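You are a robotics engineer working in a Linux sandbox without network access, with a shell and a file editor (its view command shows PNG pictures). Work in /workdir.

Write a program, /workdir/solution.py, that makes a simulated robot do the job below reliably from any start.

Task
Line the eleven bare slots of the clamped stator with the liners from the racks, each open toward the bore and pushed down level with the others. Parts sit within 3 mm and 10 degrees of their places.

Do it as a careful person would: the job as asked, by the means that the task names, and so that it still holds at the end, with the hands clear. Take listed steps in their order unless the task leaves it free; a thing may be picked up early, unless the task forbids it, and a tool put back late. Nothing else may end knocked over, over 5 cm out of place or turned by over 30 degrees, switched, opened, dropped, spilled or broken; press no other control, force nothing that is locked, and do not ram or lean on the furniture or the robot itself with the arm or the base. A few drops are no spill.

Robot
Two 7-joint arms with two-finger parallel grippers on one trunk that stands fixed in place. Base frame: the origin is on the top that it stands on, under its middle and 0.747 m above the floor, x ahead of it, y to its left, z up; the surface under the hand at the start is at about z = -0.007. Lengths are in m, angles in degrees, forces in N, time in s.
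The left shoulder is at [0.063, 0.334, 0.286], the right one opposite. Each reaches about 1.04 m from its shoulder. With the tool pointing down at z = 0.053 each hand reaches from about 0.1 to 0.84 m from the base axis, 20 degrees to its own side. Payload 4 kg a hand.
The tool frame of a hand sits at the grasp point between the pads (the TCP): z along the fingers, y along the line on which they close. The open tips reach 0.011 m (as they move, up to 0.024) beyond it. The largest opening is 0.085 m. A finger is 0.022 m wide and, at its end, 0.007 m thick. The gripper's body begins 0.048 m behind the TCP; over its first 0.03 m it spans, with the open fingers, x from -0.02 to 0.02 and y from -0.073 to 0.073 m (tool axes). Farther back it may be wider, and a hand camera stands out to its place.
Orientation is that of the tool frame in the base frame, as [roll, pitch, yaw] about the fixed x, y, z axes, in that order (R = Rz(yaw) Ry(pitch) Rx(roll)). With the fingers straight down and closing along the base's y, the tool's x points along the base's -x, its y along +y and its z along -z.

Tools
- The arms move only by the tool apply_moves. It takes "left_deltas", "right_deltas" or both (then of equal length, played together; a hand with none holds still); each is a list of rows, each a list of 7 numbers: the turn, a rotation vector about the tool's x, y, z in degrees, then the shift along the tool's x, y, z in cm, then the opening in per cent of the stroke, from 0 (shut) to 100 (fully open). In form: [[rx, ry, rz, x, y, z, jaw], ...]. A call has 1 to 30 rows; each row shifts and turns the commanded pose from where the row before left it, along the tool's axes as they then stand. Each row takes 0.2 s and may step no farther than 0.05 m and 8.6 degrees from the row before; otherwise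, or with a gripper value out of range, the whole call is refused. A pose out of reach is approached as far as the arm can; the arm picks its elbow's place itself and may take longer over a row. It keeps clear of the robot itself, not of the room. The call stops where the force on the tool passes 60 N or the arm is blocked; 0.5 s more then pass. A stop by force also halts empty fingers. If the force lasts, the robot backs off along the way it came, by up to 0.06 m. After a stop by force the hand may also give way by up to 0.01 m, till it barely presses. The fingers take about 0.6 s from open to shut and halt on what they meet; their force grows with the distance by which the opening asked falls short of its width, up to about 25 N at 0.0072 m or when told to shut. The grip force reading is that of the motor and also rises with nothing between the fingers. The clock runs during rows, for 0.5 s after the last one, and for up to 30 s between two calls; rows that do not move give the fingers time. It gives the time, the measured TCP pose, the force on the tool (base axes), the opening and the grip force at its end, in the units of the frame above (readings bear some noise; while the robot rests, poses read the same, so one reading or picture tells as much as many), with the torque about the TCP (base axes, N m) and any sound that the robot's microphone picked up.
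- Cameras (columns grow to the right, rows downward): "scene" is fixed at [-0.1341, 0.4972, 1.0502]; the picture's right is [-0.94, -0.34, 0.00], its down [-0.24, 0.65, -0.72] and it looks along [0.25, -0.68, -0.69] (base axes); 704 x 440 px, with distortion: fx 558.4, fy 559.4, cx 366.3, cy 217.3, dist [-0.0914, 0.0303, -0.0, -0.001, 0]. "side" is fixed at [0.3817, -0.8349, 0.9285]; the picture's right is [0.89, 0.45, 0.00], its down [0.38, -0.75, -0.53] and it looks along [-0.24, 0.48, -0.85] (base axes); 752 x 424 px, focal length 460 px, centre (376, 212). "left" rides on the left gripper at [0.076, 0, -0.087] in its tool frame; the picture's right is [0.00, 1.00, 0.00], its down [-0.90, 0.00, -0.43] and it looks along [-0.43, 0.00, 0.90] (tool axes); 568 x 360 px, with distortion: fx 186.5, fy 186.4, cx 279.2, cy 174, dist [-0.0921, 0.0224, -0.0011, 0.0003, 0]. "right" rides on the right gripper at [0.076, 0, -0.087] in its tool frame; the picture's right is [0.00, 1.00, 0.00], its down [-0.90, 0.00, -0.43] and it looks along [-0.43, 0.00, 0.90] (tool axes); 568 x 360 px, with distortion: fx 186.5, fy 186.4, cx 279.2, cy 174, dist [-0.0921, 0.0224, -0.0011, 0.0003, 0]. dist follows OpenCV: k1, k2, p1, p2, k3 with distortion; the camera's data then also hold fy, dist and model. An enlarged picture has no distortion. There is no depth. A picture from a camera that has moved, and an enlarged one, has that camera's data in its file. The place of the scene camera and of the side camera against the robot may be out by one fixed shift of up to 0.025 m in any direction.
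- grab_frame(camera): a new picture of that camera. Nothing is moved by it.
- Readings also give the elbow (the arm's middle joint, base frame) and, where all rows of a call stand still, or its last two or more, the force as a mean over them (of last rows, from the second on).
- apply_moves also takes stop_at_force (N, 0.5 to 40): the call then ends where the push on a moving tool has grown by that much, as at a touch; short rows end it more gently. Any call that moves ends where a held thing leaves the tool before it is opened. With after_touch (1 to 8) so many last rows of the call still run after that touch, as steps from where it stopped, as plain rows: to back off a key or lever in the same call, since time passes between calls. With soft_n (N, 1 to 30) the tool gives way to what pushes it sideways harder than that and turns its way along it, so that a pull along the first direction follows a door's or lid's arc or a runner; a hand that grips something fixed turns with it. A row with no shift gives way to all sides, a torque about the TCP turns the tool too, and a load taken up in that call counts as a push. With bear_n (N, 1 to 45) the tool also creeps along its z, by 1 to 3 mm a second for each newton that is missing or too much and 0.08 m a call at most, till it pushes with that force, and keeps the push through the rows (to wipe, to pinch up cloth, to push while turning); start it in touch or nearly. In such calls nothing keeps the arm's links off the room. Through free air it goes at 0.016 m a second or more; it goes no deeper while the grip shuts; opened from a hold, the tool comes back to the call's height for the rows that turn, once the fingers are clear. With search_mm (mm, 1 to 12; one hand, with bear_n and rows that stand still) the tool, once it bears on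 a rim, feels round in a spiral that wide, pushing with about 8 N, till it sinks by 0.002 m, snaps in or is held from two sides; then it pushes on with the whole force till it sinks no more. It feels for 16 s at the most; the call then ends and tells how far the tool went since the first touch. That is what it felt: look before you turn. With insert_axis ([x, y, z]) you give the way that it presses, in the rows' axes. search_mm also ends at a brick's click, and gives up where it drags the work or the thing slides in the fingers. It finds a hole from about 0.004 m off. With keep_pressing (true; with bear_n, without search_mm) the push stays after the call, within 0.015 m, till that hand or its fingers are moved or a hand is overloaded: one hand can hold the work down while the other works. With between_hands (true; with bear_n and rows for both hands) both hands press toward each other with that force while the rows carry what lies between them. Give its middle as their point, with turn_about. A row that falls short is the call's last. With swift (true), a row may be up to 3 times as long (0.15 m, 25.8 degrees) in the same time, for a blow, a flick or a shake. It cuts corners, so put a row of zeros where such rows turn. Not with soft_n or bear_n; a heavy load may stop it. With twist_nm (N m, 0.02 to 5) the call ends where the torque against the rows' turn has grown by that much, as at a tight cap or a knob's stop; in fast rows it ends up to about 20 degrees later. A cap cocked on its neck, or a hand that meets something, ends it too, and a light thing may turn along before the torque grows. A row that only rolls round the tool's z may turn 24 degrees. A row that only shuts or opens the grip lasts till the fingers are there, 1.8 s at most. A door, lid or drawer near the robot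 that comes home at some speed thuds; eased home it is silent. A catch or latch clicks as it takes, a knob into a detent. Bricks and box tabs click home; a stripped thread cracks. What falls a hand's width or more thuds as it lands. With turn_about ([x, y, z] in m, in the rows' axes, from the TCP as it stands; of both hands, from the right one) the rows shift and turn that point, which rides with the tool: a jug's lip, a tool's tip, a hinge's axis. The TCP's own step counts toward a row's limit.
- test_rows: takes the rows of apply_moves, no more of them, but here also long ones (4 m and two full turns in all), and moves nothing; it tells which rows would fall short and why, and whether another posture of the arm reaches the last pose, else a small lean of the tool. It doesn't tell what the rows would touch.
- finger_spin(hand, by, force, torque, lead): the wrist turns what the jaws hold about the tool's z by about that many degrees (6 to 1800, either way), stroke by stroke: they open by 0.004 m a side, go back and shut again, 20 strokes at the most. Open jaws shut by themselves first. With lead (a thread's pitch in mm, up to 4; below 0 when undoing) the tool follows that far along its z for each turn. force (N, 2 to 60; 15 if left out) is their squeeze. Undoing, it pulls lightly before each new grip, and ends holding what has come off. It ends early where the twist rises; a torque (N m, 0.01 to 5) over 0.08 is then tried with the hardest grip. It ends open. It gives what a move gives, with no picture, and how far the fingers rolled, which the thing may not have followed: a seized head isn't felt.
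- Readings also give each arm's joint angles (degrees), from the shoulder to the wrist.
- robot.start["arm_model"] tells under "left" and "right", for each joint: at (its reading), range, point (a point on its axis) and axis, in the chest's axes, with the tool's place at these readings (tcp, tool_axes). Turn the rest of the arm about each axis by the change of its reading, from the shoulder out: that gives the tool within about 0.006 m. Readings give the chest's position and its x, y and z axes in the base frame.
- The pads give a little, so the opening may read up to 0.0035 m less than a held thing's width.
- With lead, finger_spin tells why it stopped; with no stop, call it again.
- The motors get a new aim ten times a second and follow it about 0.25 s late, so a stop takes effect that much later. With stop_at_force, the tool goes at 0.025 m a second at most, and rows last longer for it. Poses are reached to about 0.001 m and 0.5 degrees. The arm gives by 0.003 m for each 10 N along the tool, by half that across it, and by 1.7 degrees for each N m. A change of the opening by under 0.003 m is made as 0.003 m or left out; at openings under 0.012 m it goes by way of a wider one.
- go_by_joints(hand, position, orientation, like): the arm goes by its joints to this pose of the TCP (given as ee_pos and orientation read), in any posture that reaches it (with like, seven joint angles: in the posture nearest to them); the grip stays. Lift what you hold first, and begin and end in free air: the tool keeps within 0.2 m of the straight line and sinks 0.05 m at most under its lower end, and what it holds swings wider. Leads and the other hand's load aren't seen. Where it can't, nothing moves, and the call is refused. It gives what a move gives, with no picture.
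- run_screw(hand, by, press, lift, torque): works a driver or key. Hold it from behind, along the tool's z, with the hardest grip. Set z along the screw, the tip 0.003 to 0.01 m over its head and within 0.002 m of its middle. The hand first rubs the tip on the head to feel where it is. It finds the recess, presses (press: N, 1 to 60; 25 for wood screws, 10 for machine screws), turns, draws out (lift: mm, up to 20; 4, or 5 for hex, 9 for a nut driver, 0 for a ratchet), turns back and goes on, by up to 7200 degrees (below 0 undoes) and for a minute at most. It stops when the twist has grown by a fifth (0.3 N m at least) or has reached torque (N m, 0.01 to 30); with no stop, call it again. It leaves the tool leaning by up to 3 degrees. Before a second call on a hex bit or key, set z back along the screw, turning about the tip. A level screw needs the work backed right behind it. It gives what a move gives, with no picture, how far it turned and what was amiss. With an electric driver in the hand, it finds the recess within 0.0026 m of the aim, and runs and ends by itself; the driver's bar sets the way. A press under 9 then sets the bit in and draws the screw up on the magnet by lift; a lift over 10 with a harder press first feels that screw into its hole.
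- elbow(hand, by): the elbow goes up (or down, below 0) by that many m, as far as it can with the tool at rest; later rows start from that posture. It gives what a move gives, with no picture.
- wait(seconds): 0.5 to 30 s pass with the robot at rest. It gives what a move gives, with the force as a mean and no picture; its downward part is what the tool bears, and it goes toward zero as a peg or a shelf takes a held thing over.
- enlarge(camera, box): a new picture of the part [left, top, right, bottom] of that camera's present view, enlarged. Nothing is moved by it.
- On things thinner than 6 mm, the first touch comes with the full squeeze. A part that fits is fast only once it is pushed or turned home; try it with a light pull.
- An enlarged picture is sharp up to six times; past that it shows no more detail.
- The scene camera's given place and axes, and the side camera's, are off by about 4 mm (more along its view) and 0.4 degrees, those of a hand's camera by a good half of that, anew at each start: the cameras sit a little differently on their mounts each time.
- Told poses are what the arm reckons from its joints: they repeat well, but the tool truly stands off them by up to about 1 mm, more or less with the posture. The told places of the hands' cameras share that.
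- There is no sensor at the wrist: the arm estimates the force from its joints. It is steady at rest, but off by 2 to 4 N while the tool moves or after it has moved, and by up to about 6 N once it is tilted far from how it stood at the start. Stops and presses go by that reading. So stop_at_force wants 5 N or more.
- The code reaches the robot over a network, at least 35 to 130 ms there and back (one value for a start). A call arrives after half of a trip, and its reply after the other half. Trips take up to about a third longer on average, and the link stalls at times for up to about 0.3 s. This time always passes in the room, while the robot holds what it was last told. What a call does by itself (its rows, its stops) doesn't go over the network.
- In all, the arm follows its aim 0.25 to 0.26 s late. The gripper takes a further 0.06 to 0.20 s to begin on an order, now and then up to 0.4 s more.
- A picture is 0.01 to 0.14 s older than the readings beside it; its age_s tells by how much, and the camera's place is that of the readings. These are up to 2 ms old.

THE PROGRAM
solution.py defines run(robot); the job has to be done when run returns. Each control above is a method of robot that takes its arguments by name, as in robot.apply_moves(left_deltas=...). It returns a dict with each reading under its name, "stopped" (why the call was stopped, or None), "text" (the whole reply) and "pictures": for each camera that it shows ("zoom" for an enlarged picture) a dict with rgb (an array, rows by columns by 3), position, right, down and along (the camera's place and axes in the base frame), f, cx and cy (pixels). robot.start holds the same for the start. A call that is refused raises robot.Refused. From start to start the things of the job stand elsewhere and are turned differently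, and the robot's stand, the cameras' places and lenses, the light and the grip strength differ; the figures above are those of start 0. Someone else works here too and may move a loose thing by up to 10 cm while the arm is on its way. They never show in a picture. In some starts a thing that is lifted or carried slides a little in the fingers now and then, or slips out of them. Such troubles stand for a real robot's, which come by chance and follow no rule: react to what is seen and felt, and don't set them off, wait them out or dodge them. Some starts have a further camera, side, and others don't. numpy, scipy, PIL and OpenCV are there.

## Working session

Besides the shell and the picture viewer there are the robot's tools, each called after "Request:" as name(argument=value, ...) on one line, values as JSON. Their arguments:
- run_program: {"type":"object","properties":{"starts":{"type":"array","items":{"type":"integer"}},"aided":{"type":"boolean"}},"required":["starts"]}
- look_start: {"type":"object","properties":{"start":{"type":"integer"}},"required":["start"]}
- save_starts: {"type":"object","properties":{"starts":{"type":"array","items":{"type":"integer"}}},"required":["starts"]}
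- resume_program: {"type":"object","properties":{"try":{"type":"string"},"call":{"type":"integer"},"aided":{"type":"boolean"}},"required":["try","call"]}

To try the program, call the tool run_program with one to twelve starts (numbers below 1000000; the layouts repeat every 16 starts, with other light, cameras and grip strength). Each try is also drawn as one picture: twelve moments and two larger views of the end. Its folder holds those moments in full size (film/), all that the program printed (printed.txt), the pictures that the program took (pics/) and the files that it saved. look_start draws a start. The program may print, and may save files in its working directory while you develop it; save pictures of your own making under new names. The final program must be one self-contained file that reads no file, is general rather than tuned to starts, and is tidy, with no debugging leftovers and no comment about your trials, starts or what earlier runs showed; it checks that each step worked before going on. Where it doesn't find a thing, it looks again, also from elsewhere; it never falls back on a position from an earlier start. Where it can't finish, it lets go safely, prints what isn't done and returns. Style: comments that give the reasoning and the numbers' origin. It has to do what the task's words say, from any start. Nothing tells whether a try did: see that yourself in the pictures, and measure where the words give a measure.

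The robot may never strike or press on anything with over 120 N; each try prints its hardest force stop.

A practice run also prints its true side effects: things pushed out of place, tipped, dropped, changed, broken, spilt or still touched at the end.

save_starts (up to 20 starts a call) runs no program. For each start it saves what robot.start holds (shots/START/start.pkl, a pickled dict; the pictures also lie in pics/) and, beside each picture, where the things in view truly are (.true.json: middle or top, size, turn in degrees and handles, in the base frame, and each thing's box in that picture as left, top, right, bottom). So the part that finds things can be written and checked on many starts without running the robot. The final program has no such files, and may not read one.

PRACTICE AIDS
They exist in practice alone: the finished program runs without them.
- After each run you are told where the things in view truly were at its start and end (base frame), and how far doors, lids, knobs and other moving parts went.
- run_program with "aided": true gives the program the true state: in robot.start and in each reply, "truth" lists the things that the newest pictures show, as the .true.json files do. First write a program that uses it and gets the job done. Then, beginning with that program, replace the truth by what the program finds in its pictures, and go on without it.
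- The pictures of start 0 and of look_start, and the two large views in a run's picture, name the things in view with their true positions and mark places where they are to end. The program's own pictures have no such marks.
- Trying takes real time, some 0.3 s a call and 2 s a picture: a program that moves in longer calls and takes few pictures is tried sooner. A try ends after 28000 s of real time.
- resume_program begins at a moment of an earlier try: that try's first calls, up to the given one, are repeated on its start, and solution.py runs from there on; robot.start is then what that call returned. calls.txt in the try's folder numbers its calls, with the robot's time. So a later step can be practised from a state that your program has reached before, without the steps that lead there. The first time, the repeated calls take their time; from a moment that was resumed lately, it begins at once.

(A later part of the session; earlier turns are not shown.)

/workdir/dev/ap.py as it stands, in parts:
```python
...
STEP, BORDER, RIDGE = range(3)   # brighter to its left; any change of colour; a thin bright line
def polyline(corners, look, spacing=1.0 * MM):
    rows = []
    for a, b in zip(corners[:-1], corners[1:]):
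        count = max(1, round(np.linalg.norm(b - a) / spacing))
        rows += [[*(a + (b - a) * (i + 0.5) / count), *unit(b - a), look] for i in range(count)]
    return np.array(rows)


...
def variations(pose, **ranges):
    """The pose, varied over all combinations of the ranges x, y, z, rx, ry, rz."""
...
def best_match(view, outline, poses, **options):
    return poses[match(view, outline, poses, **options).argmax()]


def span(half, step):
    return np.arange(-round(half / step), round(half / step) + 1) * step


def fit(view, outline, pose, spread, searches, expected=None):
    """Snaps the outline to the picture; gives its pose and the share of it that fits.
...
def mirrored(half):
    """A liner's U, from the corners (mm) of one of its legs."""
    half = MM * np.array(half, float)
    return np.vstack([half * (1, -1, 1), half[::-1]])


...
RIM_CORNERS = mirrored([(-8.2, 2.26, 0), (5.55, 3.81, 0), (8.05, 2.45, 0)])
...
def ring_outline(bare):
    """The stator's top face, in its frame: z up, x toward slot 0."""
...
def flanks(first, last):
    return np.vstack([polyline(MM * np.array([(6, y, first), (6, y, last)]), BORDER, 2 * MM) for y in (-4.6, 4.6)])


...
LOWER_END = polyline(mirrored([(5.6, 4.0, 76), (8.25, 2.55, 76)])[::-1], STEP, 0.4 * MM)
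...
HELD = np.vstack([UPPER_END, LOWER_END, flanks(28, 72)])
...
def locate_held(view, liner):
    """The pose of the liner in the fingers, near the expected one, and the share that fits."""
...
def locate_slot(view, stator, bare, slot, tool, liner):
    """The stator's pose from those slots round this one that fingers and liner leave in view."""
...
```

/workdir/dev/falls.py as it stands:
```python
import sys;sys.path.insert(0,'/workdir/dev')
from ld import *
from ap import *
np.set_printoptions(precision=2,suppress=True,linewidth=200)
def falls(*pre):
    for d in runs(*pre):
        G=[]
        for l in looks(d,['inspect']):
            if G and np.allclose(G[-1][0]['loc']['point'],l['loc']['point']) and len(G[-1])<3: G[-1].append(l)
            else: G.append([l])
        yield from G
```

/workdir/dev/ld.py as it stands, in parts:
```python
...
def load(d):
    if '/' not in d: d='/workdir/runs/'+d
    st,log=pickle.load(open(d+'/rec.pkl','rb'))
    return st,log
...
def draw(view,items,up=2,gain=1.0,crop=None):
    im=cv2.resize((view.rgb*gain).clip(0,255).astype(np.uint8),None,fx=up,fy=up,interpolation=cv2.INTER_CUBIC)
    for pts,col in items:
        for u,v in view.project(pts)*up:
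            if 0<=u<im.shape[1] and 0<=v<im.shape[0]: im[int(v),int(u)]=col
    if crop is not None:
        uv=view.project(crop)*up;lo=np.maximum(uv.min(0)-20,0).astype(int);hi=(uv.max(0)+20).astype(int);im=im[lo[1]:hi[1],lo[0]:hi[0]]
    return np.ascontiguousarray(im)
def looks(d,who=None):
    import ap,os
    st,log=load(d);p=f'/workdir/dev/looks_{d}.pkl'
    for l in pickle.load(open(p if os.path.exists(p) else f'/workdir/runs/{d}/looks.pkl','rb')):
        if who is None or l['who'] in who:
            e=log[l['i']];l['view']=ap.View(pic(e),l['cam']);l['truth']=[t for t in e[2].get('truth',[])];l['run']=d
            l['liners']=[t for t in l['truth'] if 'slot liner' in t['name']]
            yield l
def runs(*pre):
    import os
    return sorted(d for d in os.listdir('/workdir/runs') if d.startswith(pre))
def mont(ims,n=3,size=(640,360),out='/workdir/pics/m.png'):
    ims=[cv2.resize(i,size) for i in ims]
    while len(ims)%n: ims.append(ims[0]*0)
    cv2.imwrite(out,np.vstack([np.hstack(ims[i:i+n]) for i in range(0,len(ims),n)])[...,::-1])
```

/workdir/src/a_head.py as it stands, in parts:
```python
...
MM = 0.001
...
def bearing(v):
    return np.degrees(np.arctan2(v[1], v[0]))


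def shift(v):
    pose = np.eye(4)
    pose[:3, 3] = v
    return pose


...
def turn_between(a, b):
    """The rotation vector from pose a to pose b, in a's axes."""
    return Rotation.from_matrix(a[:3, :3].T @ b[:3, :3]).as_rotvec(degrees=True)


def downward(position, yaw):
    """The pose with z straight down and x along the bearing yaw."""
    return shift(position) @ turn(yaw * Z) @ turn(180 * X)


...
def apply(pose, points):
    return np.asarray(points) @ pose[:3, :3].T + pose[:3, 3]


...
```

View /workdir/pics/m.png

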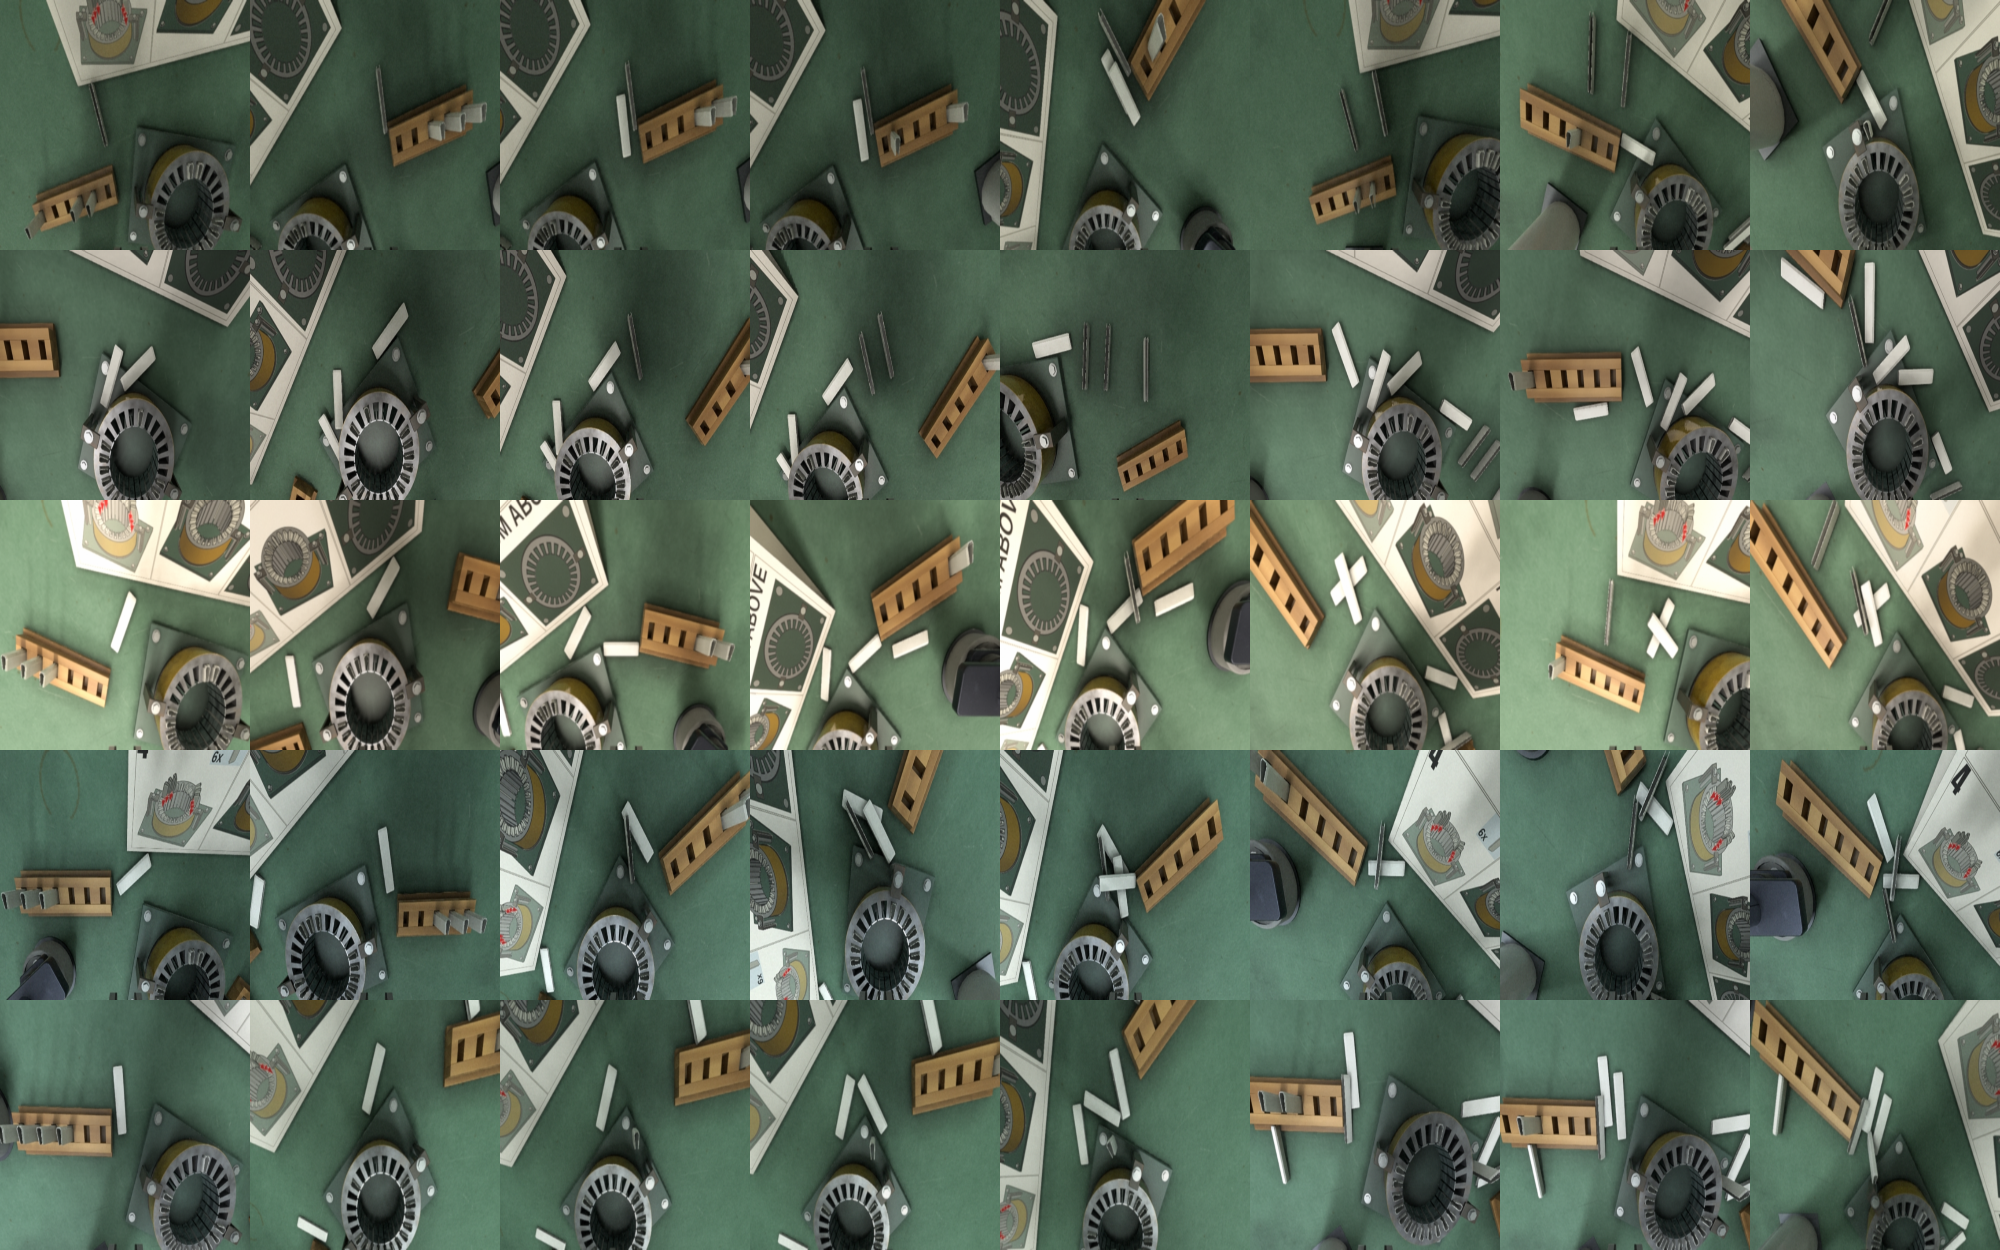

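```bash
cd /workdir && head -22 runs/014_start8/printed.txt | sed 's/stopped in row \([0-9]*\).*tool got/row \1/' | cut -c1-260; cat > dev/t26.py <<'E'
from falls import *
ims=[]
for l in list(looks('014_start8',['sight']))[:4]:
    v=l['view'];L=l['loc']['liner'];F,s=locate_held(v,L)
    S,s2=locate_slot(v,l['job']['stator'],l['job']['bare'],l['loc']['slot'],l['tool'],F)
    t=min(l['liners'],key=lambda t:np.linalg.norm(t['centre']-L[:3,3]));print(t,apply(F,.038*Z)*1e3,turn_between(downward(np.zeros(3),bearing(l['tool'][:,0])),l['tool']))
    ims.append(draw(v,[(apply(F,HELD[:,:3]),(255,0,0)),(apply(S,ring_outline(np.mod(l['job']['bare'],24))[:,:3]),(0,255,0))],1.6,1.3))
mont(ims,2,(909,571))
E
python dev/t26.py
```

```text
   held 0.67 [ 0.33 -0.58 -0.28] [-0.41 -0.02  1.45] tip [ 0.29 -0.04 -0.28] | slot 0.81 [0.27 0.72 0.09]
   held 0.52 [-0.22 -0.12 -0.21] [-0.23  0.56  0.55] tip [ 0.52  0.19 -0.21] | slot 0.8 [ 0.32  0.54 -0.04]
   settle 2.4 [-0.11 -0.28 -0.15]
   !! 62.7 ['move', 'lift', 'insert', 'run'] row 7"}
   held 0.58 [ 0.31 -0.17  0.01] [ 0.12 -0.15  1.13] tip [ 0.12 -0.33  0.01] | slot 0.79 [ 0.23  0.67 -0.03]
   settle 2.3 [-0.34 -0.02 -0.04]
   !! 68.8 ['move', 'lift', 'insert', 'run'] row 7"}
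   held 0.69 [ 0.14 -0.09 -0.08] [ 0.13 -0.2   1.34] tip [-0.12 -0.26 -0.08] | slot 0.78 [ 0.21  0.6  -0.01]
   settle 2.4 [-0.18  0.18  0.59]
   !! 74.5 ['move', 'lift', 'insert', 'run'] row 5"}
   held 0.55 [ 0.18  0.02 -0.14] [ 0.14 -0.05  1.03] tip [ 0.11 -0.17 -0.14] | slot 0.77 [0.11 0.82 0.15]
   settle 4.7 [ 0.62 -0.29 -0.45]
   !! 82.4 ['move', 'lift', 'insert', 'run'] row 6"}
   held 0.65 [ 0.02 -0.01 -0.1 ] [-0.09  0.02  0.66] tip [ 0.04  0.11 -0.1 ] | slot 0.77 [ 0.03  0.55 -0.08]
   settle 3.9 [-0.5  -0.07  0.33]
   !! 89.6 ['move', 'lift', 'insert', 'run'] row 5"}
a liner does not go into its slot
   held 0.65 [ 1.23 -0.29  0.82] [-0.3   0.17  1.08] tip [1.46 0.11 0.82] | slot 0.86 [-0.05  0.69  0.06]
   !! slid 73 [ 2.6  -0.22 -0.92] err [ 1.26 -0.14 -1.73] 0 -5.27285338713201
   held 0.78 [ 0.15 -0.3  -0.18] [-0.1   0.01  2.04] tip [ 0.16 -0.17 -0.18] | slot 0.82 [-0.15  0.51  0.25]
   settle 3.2 [ 0.   -0.17 -0.02]
   push 0.6 [1.9, -0.2, 1.0] True
{'name': 'short slot liner', 'centre': [0.365, -0.265, 0.154], 'size': [0.009, 0.018, 0.076], 'yaw': -50.0, 'tilt': 0, 'foot_top_z': [0.116, 0.192]} [ 365.04 -264.89  153.96] [-0.1 -0.1 -0. ]
{'name': 'short slot liner', 'centre': [0.366, -0.266, 0.125], 'size': [0.009, 0.018, 0.076], 'yaw': -41.0, 'tilt': 1, 'foot_top_z': [0.087, 0.163]} [ 365.65 -265.16  124.98] [ 0.5 -0.1  0. ]
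{'name': 'short slot liner', 'centre': [0.366, -0.265, 0.125], 'size': [0.009, 0.018, 0.076], 'yaw': -44.0, 'tilt': 1, 'foot_top_z': [0.087, 0.163]} [ 365.65 -264.37  124.68] [ 0.8 -0.5  0. ]
{'name': 'short slot liner', 'centre': [0.366, -0.266, 0.125], 'size': [0.009, 0.018, 0.076], 'yaw': -43.0, 'tilt': 1, 'foot_top_z': [0.086, 0.163]} [ 365.73 -265.13  124.36] [ 0.5 -0.6  0. ]
```

View /workdir/pics/m.png

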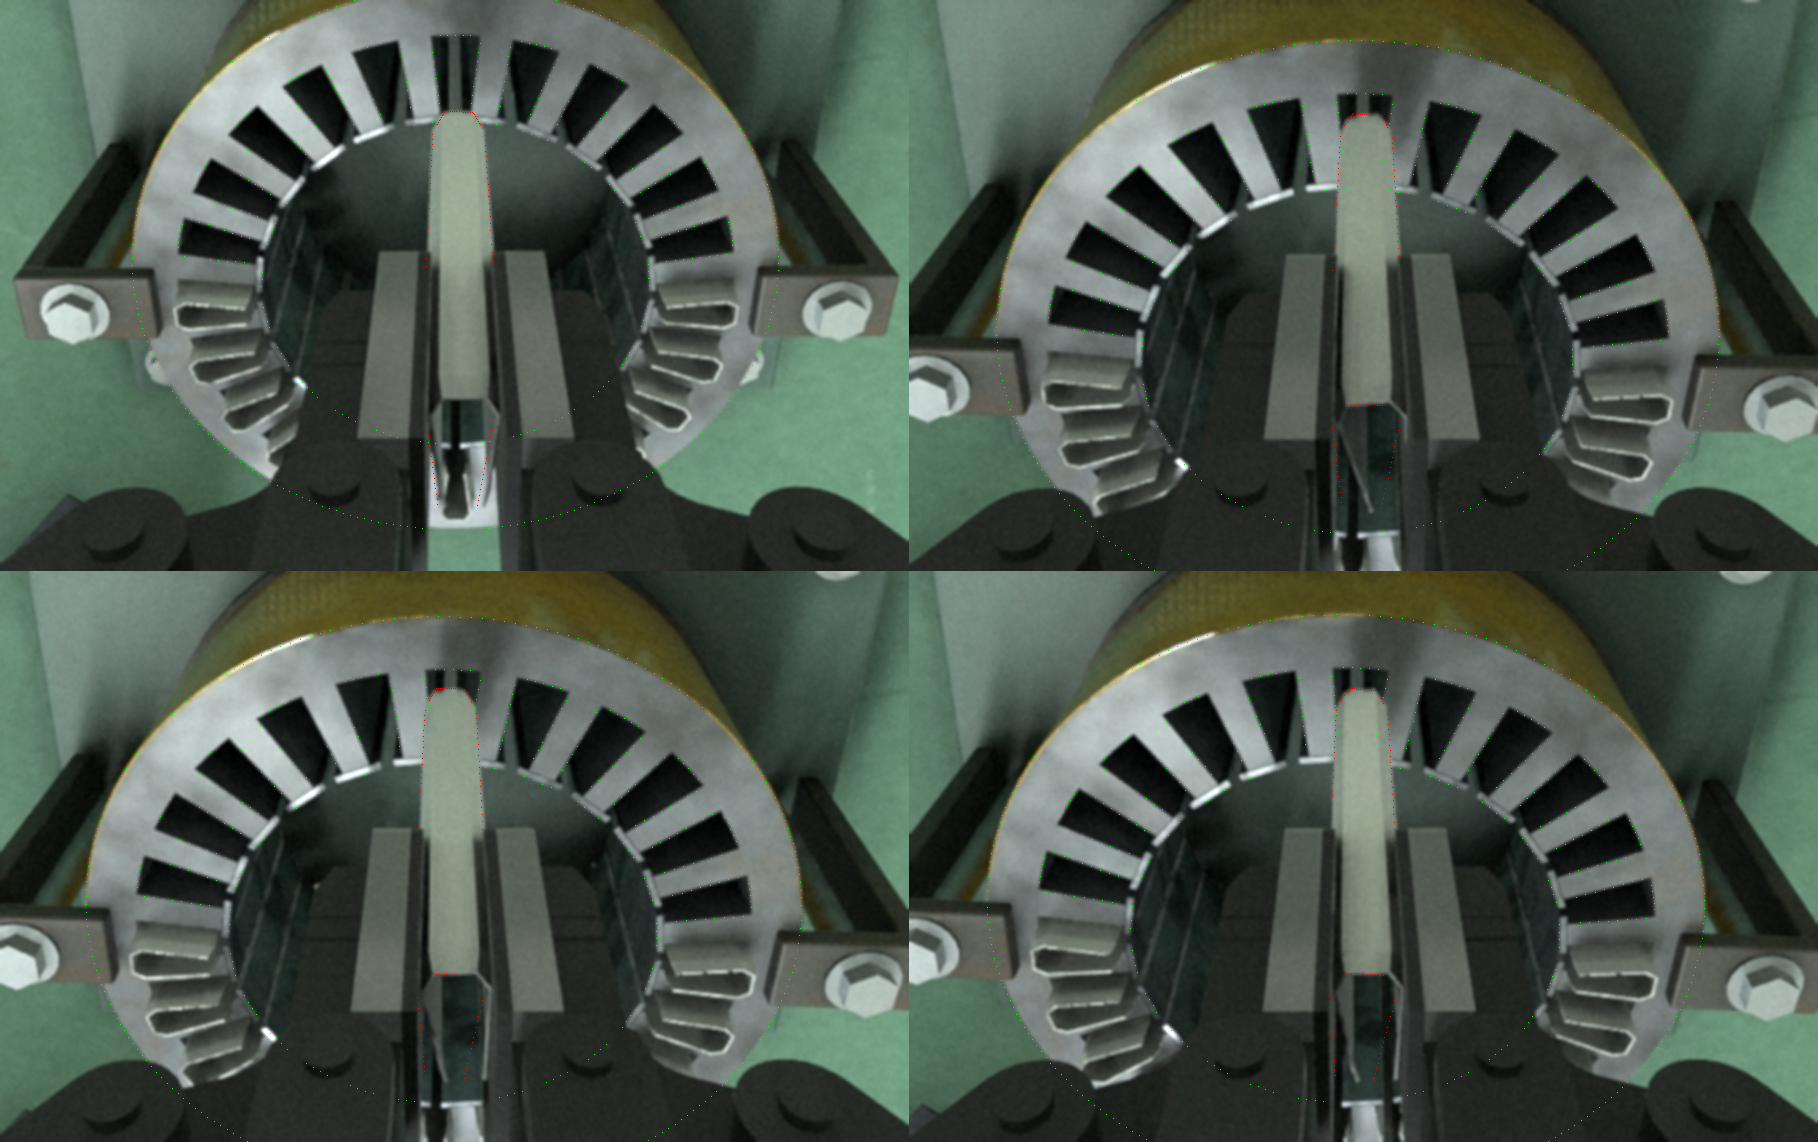

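```bash
cd /workdir && cat > dev/t27.py <<'E'
from falls import *
for d in runs('012','013','014'):
    s='';last=None
    for l in looks(d,['sight']):
        L=l['loc']['liner']
        if not l['liners']: continue
        t=min(l['liners'],key=lambda t:np.linalg.norm(t['centre']-apply(L,.038*Z)))
        if l['loc']['slot']!=last:s+=' |'
        last=l['loc']['slot']
        s+=' %.0f'%((t['yaw']+90-bearing(l['tool'][:,0])+180)%360-180)
    print(d,s)
E
python dev/t27.py
```

```text
012_start4  | -0 -0 | -0 -0 | -0 -0 | -0 0 | -0 -1 | -0 0 | 0 0 | 1 0 | -0 0 | 1 -0 | 5 5
012_start8  | -0 -0 | -5 -5 | -0 0 | -0 0 | -0 -0 | -0 0 | -0 -0 | 0 -0 | 0 0 | 0 0
013_start16  | 0 -0 | -0 -0 | -0 -0 | 0 0 | 0 0 | 0 -0 | -0 0 | 1 0 | -0 -0 | -0 -0 | -0 -0
013_start17  | -0 -0 | -0 -0 | -5 -4 | -0 0 | -0 -0 | 1 1 | -0 -1 | -5 -5 | 0 -1 | 0 -0
013_start18  | -1 -0 | 0 0 | 1 1 | 0 0 | 0 0 | 0 0 | 0 0 | 0 0 | 0 -0 | 0 -0 | 0 0
013_start19  | 0 0 | 0 0 | 0 0 | 0 1 | 1 1 | 1 1 | 0 0 | 0 1 | 0 0 | 0 0 | 0 0
013_start21  | -1 -1 | 5 5 | 0 1 | 0 0 | 1 1 | 0 0
013_start22  | 0 0 | -6 -5 | 1 0 | 0 0 | 4 5 | 0 1 | 0 1 | 0 0 | 1 6 | -0 -0 | 1 0
013_start23  | -0 0 | 0 -0 | -1 -1 | -0 -1 | -1 -1 | -1 -0 | -1 -0 | 0 -0 | -0 0 | -0 -0 | -0 -1 -1 -1
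013_start24  | 1 0 | -0 0 | 0 -0 | -0 0 | -0 0 | 0 -0 | -0 -0 | 0 0 | 0 0 | -0 0 | 0 0
013_start25  | 0 0 | -0 0 | -0 -1 | 1 1 | 0 -0 | -0 0 | 1 0 | -0 0 | 0 0 | -0 0 | 0 -0
013_start27  | -0 0 | -5 -5 | -0 -1 | 0 0 | -0 0 | 1 1 | -0 -0
014_start17  | -0 0 | -0 0 | -5 -6
014_start21  | 0 0 | 5 5
014_start23  | -0 -0 | -0 -0 | -0 -1
014_start27  | -0 -1 | -0 -0 | -0 -0
014_start8  | 0 8 4 4 4 4 | -5 -5
```

```bash
cd /workdir && cat > dev/t28.py <<'E'
from falls import *
D=[]
for d in runs('012','013','014'):
    last=None
    for l in looks(d,['sight']):
        L=l['loc']['liner']
        t=min(l['liners'],key=lambda t:np.linalg.norm(t['centre']-apply(L,.038*Z)))
        l['first']=l['loc']['slot']!=last;last=l['loc']['slot']
        if l['first']: held=np.linalg.inv(l['tool'])@L
        l['nominal']=l['tool']@held
        l['t']=t;l['twist']=(t['yaw']+90-bearing(l['tool'][:,0])+180)%360-180
        l['view'].rgb=l['view'].rgb.astype(np.float16);del l['truth'],l['liners']
        D.append(l)
pickle.dump(D,open('/tmp/sights.pkl','wb'))
ims=[]
for l in [l for l in D if abs(l['twist'])>3 and not l['first']][:18]+[l for l in D if abs(l['twist'])<3 and not l['first']][::7][:18]:
    v=l['view'];v.rgb=v.rgb.astype(np.float32)
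    im=draw(v,[],2,1.8,apply(l['nominal'],MM*np.array([(-10,-6,0),(10,6,6)])));im=cv2.resize(im,(200,280));cv2.putText(im,'%.0f'%l['twist'],(3,18),0,.6,(255,255,0));ims.append(im)
mont(ims,9,(200,280))
E
python dev/t28.py
```

```text
(no output)
```

View /workdir/pics/m.png

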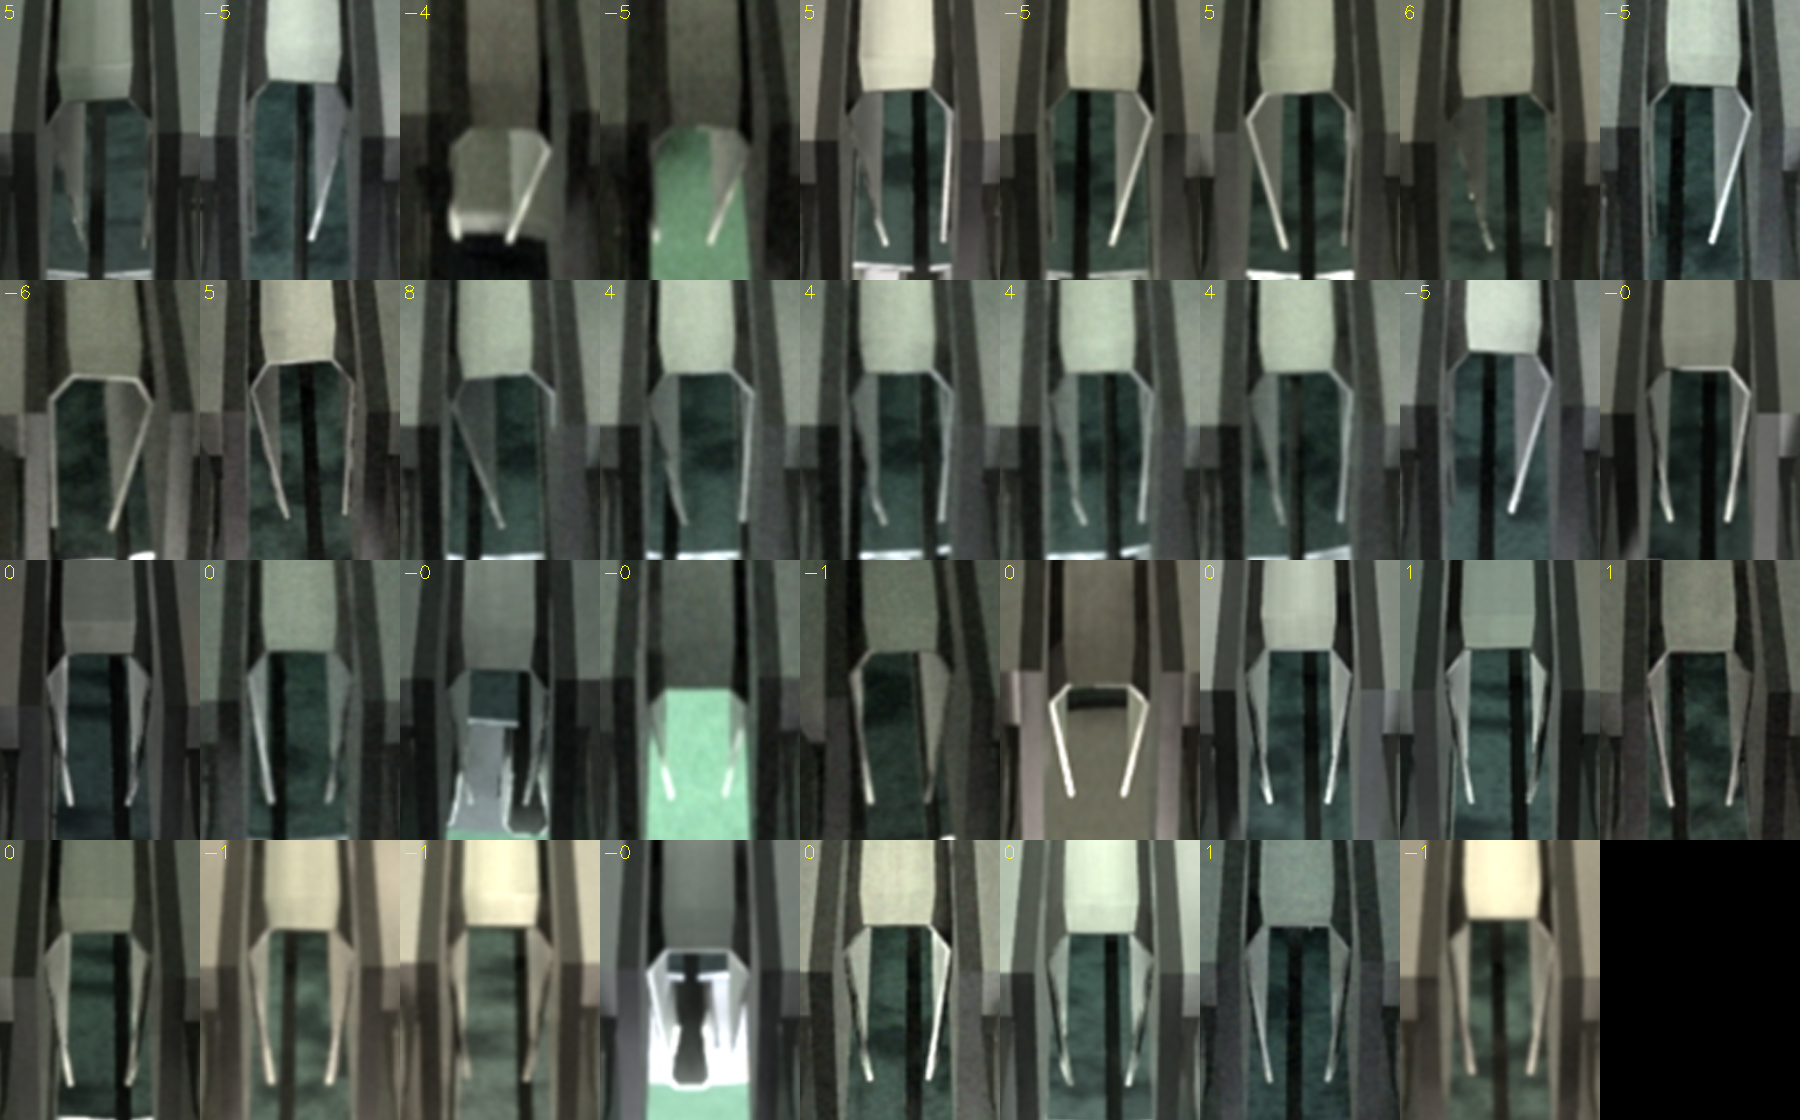

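```bash
cd /workdir && cat > dev/t29.py <<'E'
from falls import *
D=pickle.load(open('/tmp/sights.pkl','rb'))
D=[l for i,l in enumerate(D) if abs(l['twist'])>3 or i%3==0]
BACK=polyline(mirrored([(7.85, 2.2, 0)]), BORDER, 0.3 * MM)
fine=polyline(RIM_CORNERS,RIDGE,.5*MM)
OUT={'now':HELD,'cham':np.vstack([fine[fine[:,0]<7.9*MM],BACK,LOWER_END,flanks(28,72)])}
pinch=MM*np.array([5.8,0,12])
res={}
for l in D:
    v=l['view'];v.rgb=v.rgb.astype(np.float32)
    expected=l['nominal']@shift(pinch)
    o=HELD-np.r_[pinch,0,0,0,0]
    g0=best_match(v,o[::2],variations(expected,z=span(14*MM,.5*MM),ry=span(15,.25)),reach=2,full=.3)
    for name,O in OUT.items():
        o=O-np.r_[pinch,0,0,0,0]
        g=best_match(v,o,variations(g0,y=span(1*MM,.2*MM),rx=span(.9,.3),rz=span(10,1.25)),reach=2,full=.3)
        for sp in[(.6,.5,.6,.7,1,5),(1.2,.5,1.2,.7,.3,5)]:
            F,s=fit(v,o,g,sp,(.6,.4),expected);F=F@shift(-pinch)
            e=(l['t']['centre']-apply(F,.038*Z))@F[:3,:3]*1e3
            res.setdefault((name,sp),[]).append([*e,(l['t']['yaw']+90-bearing(F[:,0])+180)%360-180,s])
    v.rgb=None
tw=np.array([abs(l['twist'])>3 for l in D]);first=np.array([l['first'] for l in D])
for k,r in res.items():
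    r=np.array(r);print(k)
    for n,m in(('twisted',tw),('plain',~tw)):print('  ',n,m.sum(),'mean',r[m].mean(0),'sd',r[m].std(0),'max',abs(r[m]).max(0),'minshare',r[m,4].min().round(2))
    print('   bad',[(l['run'],l['i'],l['first'],round(x[3],1)) for l,x in zip(D,r) if abs(x[3])>2])
E
time python dev/t29.py | sed 's/np.float64//g'
```

```text
('now', (0.6, 0.5, 0.6, 0.7, 1, 5))
   twisted 28 mean [ 0.6  -0.01 -0.89  0.09  0.77] sd [0.51 0.48 0.65 1.86 0.08] max [1.42 1.31 2.37 8.32 0.91] minshare 0.57
   plain 83 mean [ 0.26  0.05  0.19 -0.44  0.75] sd [0.59 0.56 0.82 1.98 0.1 ] max [1.65 1.51 4.05 6.55 1.  ] minshare 0.38
   bad [('012_start4', 100, True, (-3.1)), ('012_start4', 174, True, (3.3)), ('012_start4', 244, True, (-2.0)), ('012_start8', 126, True, (-3.7)), ('012_start8', 193, True, (-3.0)), ('013_start16', 34, True, (-2.4)), ('013_start16', 105, True, (-2.9)), ('013_start16', 174, True, (-3.3)), ('013_start17', 237, False, (-6.6)), ('013_start18', 32, True, (-4.7)), ('013_start18', 271, True, (-2.9)), ('013_start18', 294, False, (6.0)), ('013_start19', 121, True, (-4.1)), ('013_start19', 186, True, (2.6)), ('013_start19', 269, True, (-2.1)), ('013_start21', 56, True, (8.3)), ('013_start22', 84, True, (-3.0)), ('013_start22', 131, True, (-2.8)), ('013_start22', 154, True, (-4.0)), ('013_start22', 220, True, (-2.2)), ('013_start23', 35, True, (3.9)), ('013_start23', 242, True, (-3.1)), ('013_start23', 268, False, (5.0)), ('014_start23', 95, True, (-2.5))]
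('now', (1.2, 0.5, 1.2, 0.7, 0.3, 5))
   twisted 28 mean [ 0.34 -0.02 -0.49  0.08  0.77] sd [0.61 0.5  0.7  1.83 0.08] max [1.32 1.31 1.39 8.11 0.9 ] minshare 0.57
   plain 83 mean [ 0.24  0.04  0.31 -0.45  0.74] sd [0.7  0.57 1.58 2.01 0.11] max [2.24 1.52 7.79 6.56 1.  ] minshare 0.29
   bad [('012_start4', 100, True, (-3.1)), ('012_start4', 174, True, (3.4)), ('012_start4', 244, True, (-2.0)), ('012_start8', 126, True, (-3.7)), ('012_start8', 193, True, (-3.0)), ('013_start16', 34, True, (-2.5)), ('013_start16', 105, True, (-3.0)), ('013_start16', 174, True, (-3.3)), ('013_start17', 237, False, (-6.6)), ('013_start18', 32, True, (-4.7)), ('013_start18', 271, True, (-2.9)), ('013_start18', 294, False, (6.1)), ('013_start19', 121, True, (-4.1)), ('013_start19', 186, True, (2.6)), ('013_start21', 56, True, (8.1)), ('013_start22', 84, True, (-3.1)), ('013_start22', 131, True, (-2.8)), ('013_start22', 154, True, (-4.1)), ('013_start22', 220, True, (-2.2)), ('013_start23', 35, True, (3.9)), ('013_start23', 175, True, (-2.1)), ('013_start23', 242, True, (-3.0)), ('013_start23', 268, False, (5.0)), ('013_start25', 193, True, (-3.6)), ('014_start23', 95, True, (-2.3))]
('cham', (0.6, 0.5, 0.6, 0.7, 1, 5))
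   twisted 28 mean [ 0.61 -0.01 -0.91  0.05  0.73] sd [0.52 0.4  0.66 1.07 0.1 ] max [1.48 0.82 2.41 3.42 0.92] minshare 0.57
   plain 83 mean [ 0.27  0.04  0.2  -0.44  0.66] sd [0.59 0.54 0.83 2.01 0.11] max [1.67 1.3  4.03 5.74 0.94] minshare 0.33
   bad [('012_start4', 100, True, (-3.7)), ('012_start4', 174, True, (2.8)), ('012_start4', 201, False, (2.2)), ('012_start8', 81, False, (2.6)), ('012_start8', 126, True, (-3.4)), ('012_start8', 193, True, (-2.4)), ('012_start8', 218, False, (-2.4)), ('013_start16', 34, True, (-2.3)), ('013_start16', 105, True, (-2.6)), ('013_start16', 174, True, (-3.0)), ('013_start16', 201, False, (-2.2)), ('013_start17', 237, False, (-2.7)), ('013_start18', 32, True, (-5.7)), ('013_start18', 294, False, (2.4)), ('013_start19', 121, True, (-4.8)), ('013_start19', 186, True, (-3.0)), ('013_start19', 210, False, (-2.3)), ('013_start21', 77, True, (-2.9)), ('013_start22', 131, True, (3.4)), ('013_start22', 154, True, (-5.1)), ('013_start23', 35, True, (-2.1)), ('013_start23', 242, True, (-2.5)), ('013_start23', 268, False, (2.7)), ('013_start24', 198, False, (-2.9)), ('013_start24', 265, False, (3.2)), ('013_start25', 150, False, (-2.5)), ('013_start25', 219, False, (3.1)), ('013_start27', 101, True, (2.9)), ('013_start27', 172, True, (3.4)), ('014_start23', 95, True, (4.5)), ('014_start27', 97, True, (2.2))]
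('cham', (1.2, 0.5, 1.2, 0.7, 0.3, 5))
   twisted 28 mean [ 0.39 -0.02 -0.55  0.05  0.73] sd [0.64 0.41 0.75 1.09 0.1 ] max [1.63 0.8  2.34 3.46 0.91] minshare 0.55
   plain 83 mean [ 0.28  0.04  0.3  -0.43  0.65] sd [0.79 0.54 1.47 1.99 0.12] max [3.63 1.3  7.35 5.72 0.92] minshare 0.23
   bad [('012_start4', 100, True, (-3.7)), ('012_start4', 174, True, (2.8)), ('012_start4', 201, False, (2.1)), ('012_start8', 81, False, (2.6)), ('012_start8', 126, True, (-3.3)), ('012_start8', 193, True, (-2.4)), ('012_start8', 218, False, (-2.4)), ('013_start16', 34, True, (-2.3)), ('013_start16', 105, True, (-2.6)), ('013_start16', 174, True, (-3.0)), ('013_start16', 201, False, (-2.2)), ('013_start17', 237, False, (-2.6)), ('013_start18', 32, True, (-5.7)), ('013_start18', 294, False, (2.3)), ('013_start19', 121, True, (-4.8)), ('013_start19', 186, True, (-3.1)), ('013_start19', 210, False, (-2.4)), ('013_start22', 131, True, (3.5)), ('013_start22', 154, True, (-5.1)), ('013_start23', 242, True, (-2.3)), ('013_start23', 268, False, (2.7)), ('013_start24', 198, False, (-2.9)), ('013_start24', 265, False, (3.4)), ('013_start25', 150, False, (-2.3)), ('013_start25', 219, False, (3.2)), ('013_start27', 101, True, (2.8)), ('013_start27', 172, True, (3.4)), ('014_start23', 95, True, (4.5)), ('014_start27', 97, True, (2.3))]
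real	0m40.066s
user	0m37.595s
sys	0m3.895s
```

```bash
cd /workdir && cat > dev/t30.py <<'E'
from falls import *
D=pickle.load(open('/tmp/sights.pkl','rb'))
bad=[('012_start4', 100), ('012_start4', 201), ('012_start8', 81), ('012_start8', 126), ('013_start16', 174), ('013_start17', 237), ('013_start18', 32), ('013_start18', 294), ('013_start19', 121), ('013_start22', 154), ('013_start23', 268), ('013_start24', 198), ('013_start24', 265), ('013_start25', 219), ('013_start27', 172), ('014_start23', 95)]
BACK=polyline(mirrored([(7.85, 2.2, 0)]), BORDER, 0.3 * MM)
fine=polyline(RIM_CORNERS,RIDGE,.5*MM)
O=np.vstack([fine[fine[:,0]<7.9*MM],BACK,LOWER_END,flanks(28,72)])
pinch=MM*np.array([5.8,0,12]);ims=[]
for l in D:
    if (l['run'],l['i']) not in bad: continue
    v=l['view'];v.rgb=v.rgb.astype(np.float32)
    expected=l['nominal']@shift(pinch)
    o=HELD-np.r_[pinch,0,0,0,0]
    g0=best_match(v,o[::2],variations(expected,z=span(14*MM,.5*MM),ry=span(15,.25)),reach=2,full=.3)
    o=O-np.r_[pinch,0,0,0,0]
    g=best_match(v,o,variations(g0,y=span(1*MM,.2*MM),rx=span(.9,.3),rz=span(10,1.25)),reach=2,full=.3)
    F,s=fit(v,o,g,(.6,.5,.6,.7,1,5),(.6,.4),expected)
    ims.append(draw(v,[(apply(F,o[:,:3]),(255,0,0))],3,1.8,apply(l['nominal'],MM*np.array([(-10,-6,0),(10,6,6)]))))
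mont(ims,8,(240,330))
E
python dev/t30.py
```

```text
(no output)
```

View /workdir/pics/m.png

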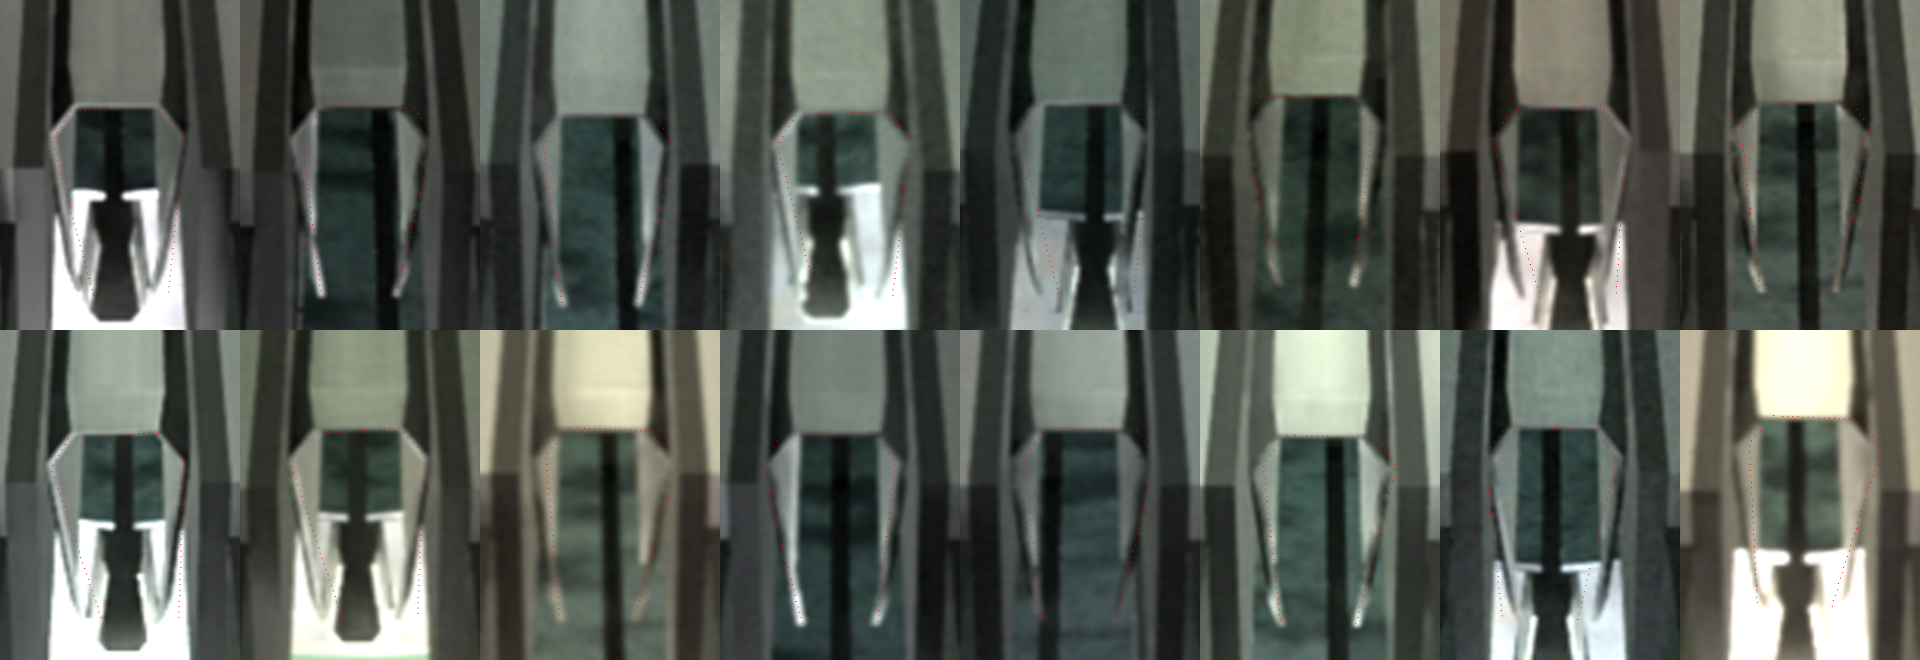

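```bash
cd /workdir && cat > dev/t29.py <<'E'
from falls import *
D=pickle.load(open('/tmp/sights.pkl','rb'))
D=[l for i,l in enumerate(D) if not l['first']]
BACK=polyline(mirrored([(7.85, 2.2, 0)]), BORDER, 0.3 * MM)
fine=polyline(RIM_CORNERS,RIDGE,.15*MM)
CH=polyline(mirrored([(5.7,3.95,0),(8.2,2.6,0)]),BORDER,.4*MM);CH=CH[CH[:,0]<8.1*MM]
OUT={'t2.5':np.vstack([fine[fine[:,0]<-5.7*MM],BACK,LOWER_END,flanks(28,72)]),
't4':np.vstack([fine[fine[:,0]<-4.2*MM],BACK,LOWER_END,flanks(28,72)]),
't2.5c':np.vstack([fine[fine[:,0]<-5.7*MM],CH,BACK,LOWER_END,flanks(28,72)])}
pinch=MM*np.array([5.8,0,12])
res={}
for l in D:
    v=l['view'];v.rgb=v.rgb.astype(np.float32)
    expected=l['nominal']@shift(pinch)
    o=np.vstack([BACK,LOWER_END])-np.r_[pinch,0,0,0,0]
    g0=best_match(v,o,variations(expected,z=span(8*MM,.4*MM),ry=span(8,.2)),reach=2,full=.3)
    for name,O in OUT.items():
        o=O-np.r_[pinch,0,0,0,0]
        g=best_match(v,o,variations(g0,y=span(.8*MM,.2*MM),rx=span(.9,.3),rz=span(10,1)),reach=2,full=.3)
        for sp in[(.6,.5,.6,.7,1,5)]:
            F,s=fit(v,o,g,sp,(.6,.4),expected);F=F@shift(-pinch)
            e=(l['t']['centre']-apply(F,.038*Z))@F[:3,:3]*1e3
            res.setdefault((name,sp),[]).append([*e,(l['t']['yaw']+90-bearing(F[:,0])+180)%360-180,s])
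    v.rgb=None
tw=np.array([abs(l['twist'])>3 for l in D]);first=np.array([l['first'] for l in D])
for k,r in res.items():
    r=np.array(r);print(k)
    for n,m in(('twisted',tw),('plain',~tw)):print('  ',n,m.sum(),'mean',r[m].mean(0),'sd',r[m].std(0),'max',abs(r[m]).max(0),'minshare',r[m,4].min().round(2))
    print('   bad',[(l['run'],l['i'],x.round(1)) for l,x in zip(D,r) if abs(x[3])>2 or abs(x[2])>2.5])
E
time python dev/t29.py | sed 's/array//g'
```

```text
('t2.5', (0.6, 0.5, 0.6, 0.7, 1, 5))
   twisted 17 mean [ 0.39 -0.08 -0.36 -0.42  0.86] sd [0.55 0.38 1.26 1.32 0.09] max [1.27 0.74 4.15 5.03 0.96] minshare 0.52
   plain 123 mean [0.02 0.08 0.27 0.23 0.89] sd [0.5  0.53 0.49 1.36 0.06] max [1.32 1.37 1.79 6.98 0.98] minshare 0.66
   bad [('013_start17', 82, ([-0.7, -0.1,  4.2, -5. ,  0.5])), ('013_start22', 269, ([ 0.6,  0.3, -0.1,  6.3,  0.8])), ('013_start23', 275, ([0. , 0.6, 0.1, 6.5, 0.7])), ('013_start23', 284, ([0.1, 0.7, 0.3, 6. , 0.7])), ('013_start24', 107, ([-0.2, -0.5,  0.4,  3.2,  0.7])), ('013_start24', 265, ([-1.3,  0.2, -0.1, -7. ,  0.8])), ('013_start25', 128, ([-0.3, -0.4,  1.6,  2.5,  0.7])), ('013_start25', 150, ([-0.3, -1.4,  0.4, -4.8,  0.7]))]
('t4', (0.6, 0.5, 0.6, 0.7, 1, 5))
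   twisted 17 mean [ 0.39 -0.16 -0.33 -1.03  0.85] sd [0.54 0.48 1.23 3.61 0.11] max [ 1.21  1.32  4.06 15.24  0.97] minshare 0.51
   plain 123 mean [0.03 0.08 0.24 0.18 0.89] sd [0.49 0.55 0.49 1.32 0.07] max [1.36 1.36 1.65 6.53 0.99] minshare 0.64
   bad [('013_start17', 82, ([ -0.4,  -1.3,   4.1, -15.2,   0.5])), ('013_start18', 202, ([0.7, 0.8, 1.6, 2.4, 0.6])), ('013_start22', 269, ([ 0.7,  0.3, -0.1,  6.5,  0.8])), ('013_start23', 275, ([0. , 0.7, 0.1, 6.5, 0.7])), ('013_start23', 284, ([0.1, 0.7, 0.3, 5.8, 0.7])), ('013_start24', 107, ([-0.3, -0.5,  0.5,  3.1,  0.7])), ('013_start25', 128, ([-0.2, -1.3,  1.6, -5.9,  0.7])), ('013_start25', 150, ([-0.2, -1.4,  0.4, -5. ,  0.7]))]
('t2.5c', (0.6, 0.5, 0.6, 0.7, 1, 5))
   twisted 17 mean [ 0.41 -0.06 -0.38 -0.31  0.85] sd [0.54 0.38 1.28 0.79 0.09] max [1.25 0.72 4.25 2.2  0.93] minshare 0.53
   plain 123 mean [0.05 0.07 0.23 0.08 0.85] sd [0.5  0.52 0.49 1.27 0.06] max [1.36 1.34 1.79 7.18 0.98] minshare 0.63
   bad [('013_start17', 82, ([-0.7,  0.3,  4.3, -2.2,  0.5])), ('013_start22', 269, ([ 0.7,  0.3, -0.1,  6.1,  0.8])), ('013_start23', 275, ([-0. ,  0.7,  0.1,  6.9,  0.7])), ('013_start24', 107, ([-0.2, -0.5,  0.4,  3.2,  0.8])), ('013_start24', 265, ([-1.3,  0.2, -0.1, -7.2,  0.7])), ('013_start25', 128, ([-0.3, -0.4,  1.6,  2.7,  0.7])), ('013_start25', 150, ([-0.2, -1.3,  0.4, -3.5,  0.6]))]
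real	0m44.547s
user	0m39.650s
sys	0m5.923s
```

```bash
cd /workdir && cat > dev/t30.py <<'E'
from falls import *
D=pickle.load(open('/tmp/sights.pkl','rb'))
bad=[('013_start17', 82), ('013_start22', 269), ('013_start23', 275), ('013_start24', 107), ('013_start24', 265), ('013_start25', 128), ('013_start25', 150)]
BACK=polyline(mirrored([(7.85, 2.2, 0)]), BORDER, 0.3 * MM)
fine=polyline(RIM_CORNERS,RIDGE,.15*MM)
CH=polyline(mirrored([(5.7,3.95,0),(8.2,2.6,0)]),BORDER,.4*MM);CH=CH[CH[:,0]<8.1*MM]
O=np.vstack([fine[fine[:,0]<-5.7*MM],CH,BACK,LOWER_END,flanks(28,72)])
pinch=MM*np.array([5.8,0,12]);ims=[]
for l in D:
    if (l['run'],l['i']) not in bad: continue
    v=l['view'];v.rgb=v.rgb.astype(np.float32)
    expected=l['nominal']@shift(pinch)
    o=np.vstack([BACK,LOWER_END])-np.r_[pinch,0,0,0,0]
    g0=best_match(v,o,variations(expected,z=span(8*MM,.4*MM),ry=span(8,.2)),reach=2,full=.3)
    o=O-np.r_[pinch,0,0,0,0]
    g=best_match(v,o,variations(g0,y=span(.8*MM,.2*MM),rx=span(.9,.3),rz=span(10,1)),reach=2,full=.3)
    F,s=fit(v,o,g,(.6,.5,.6,.7,1,5),(.6,.4),expected)
    ims.append(draw(v,[(apply(F,o[:,:3]),(255,0,0))],3,1.5,apply(l['nominal'],MM*np.array([(-10,-6,0),(10,6,6),(10,0,76)]))))
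mont(ims,7,(250,860))
E
python dev/t30.py
```

```text
(no output)
```

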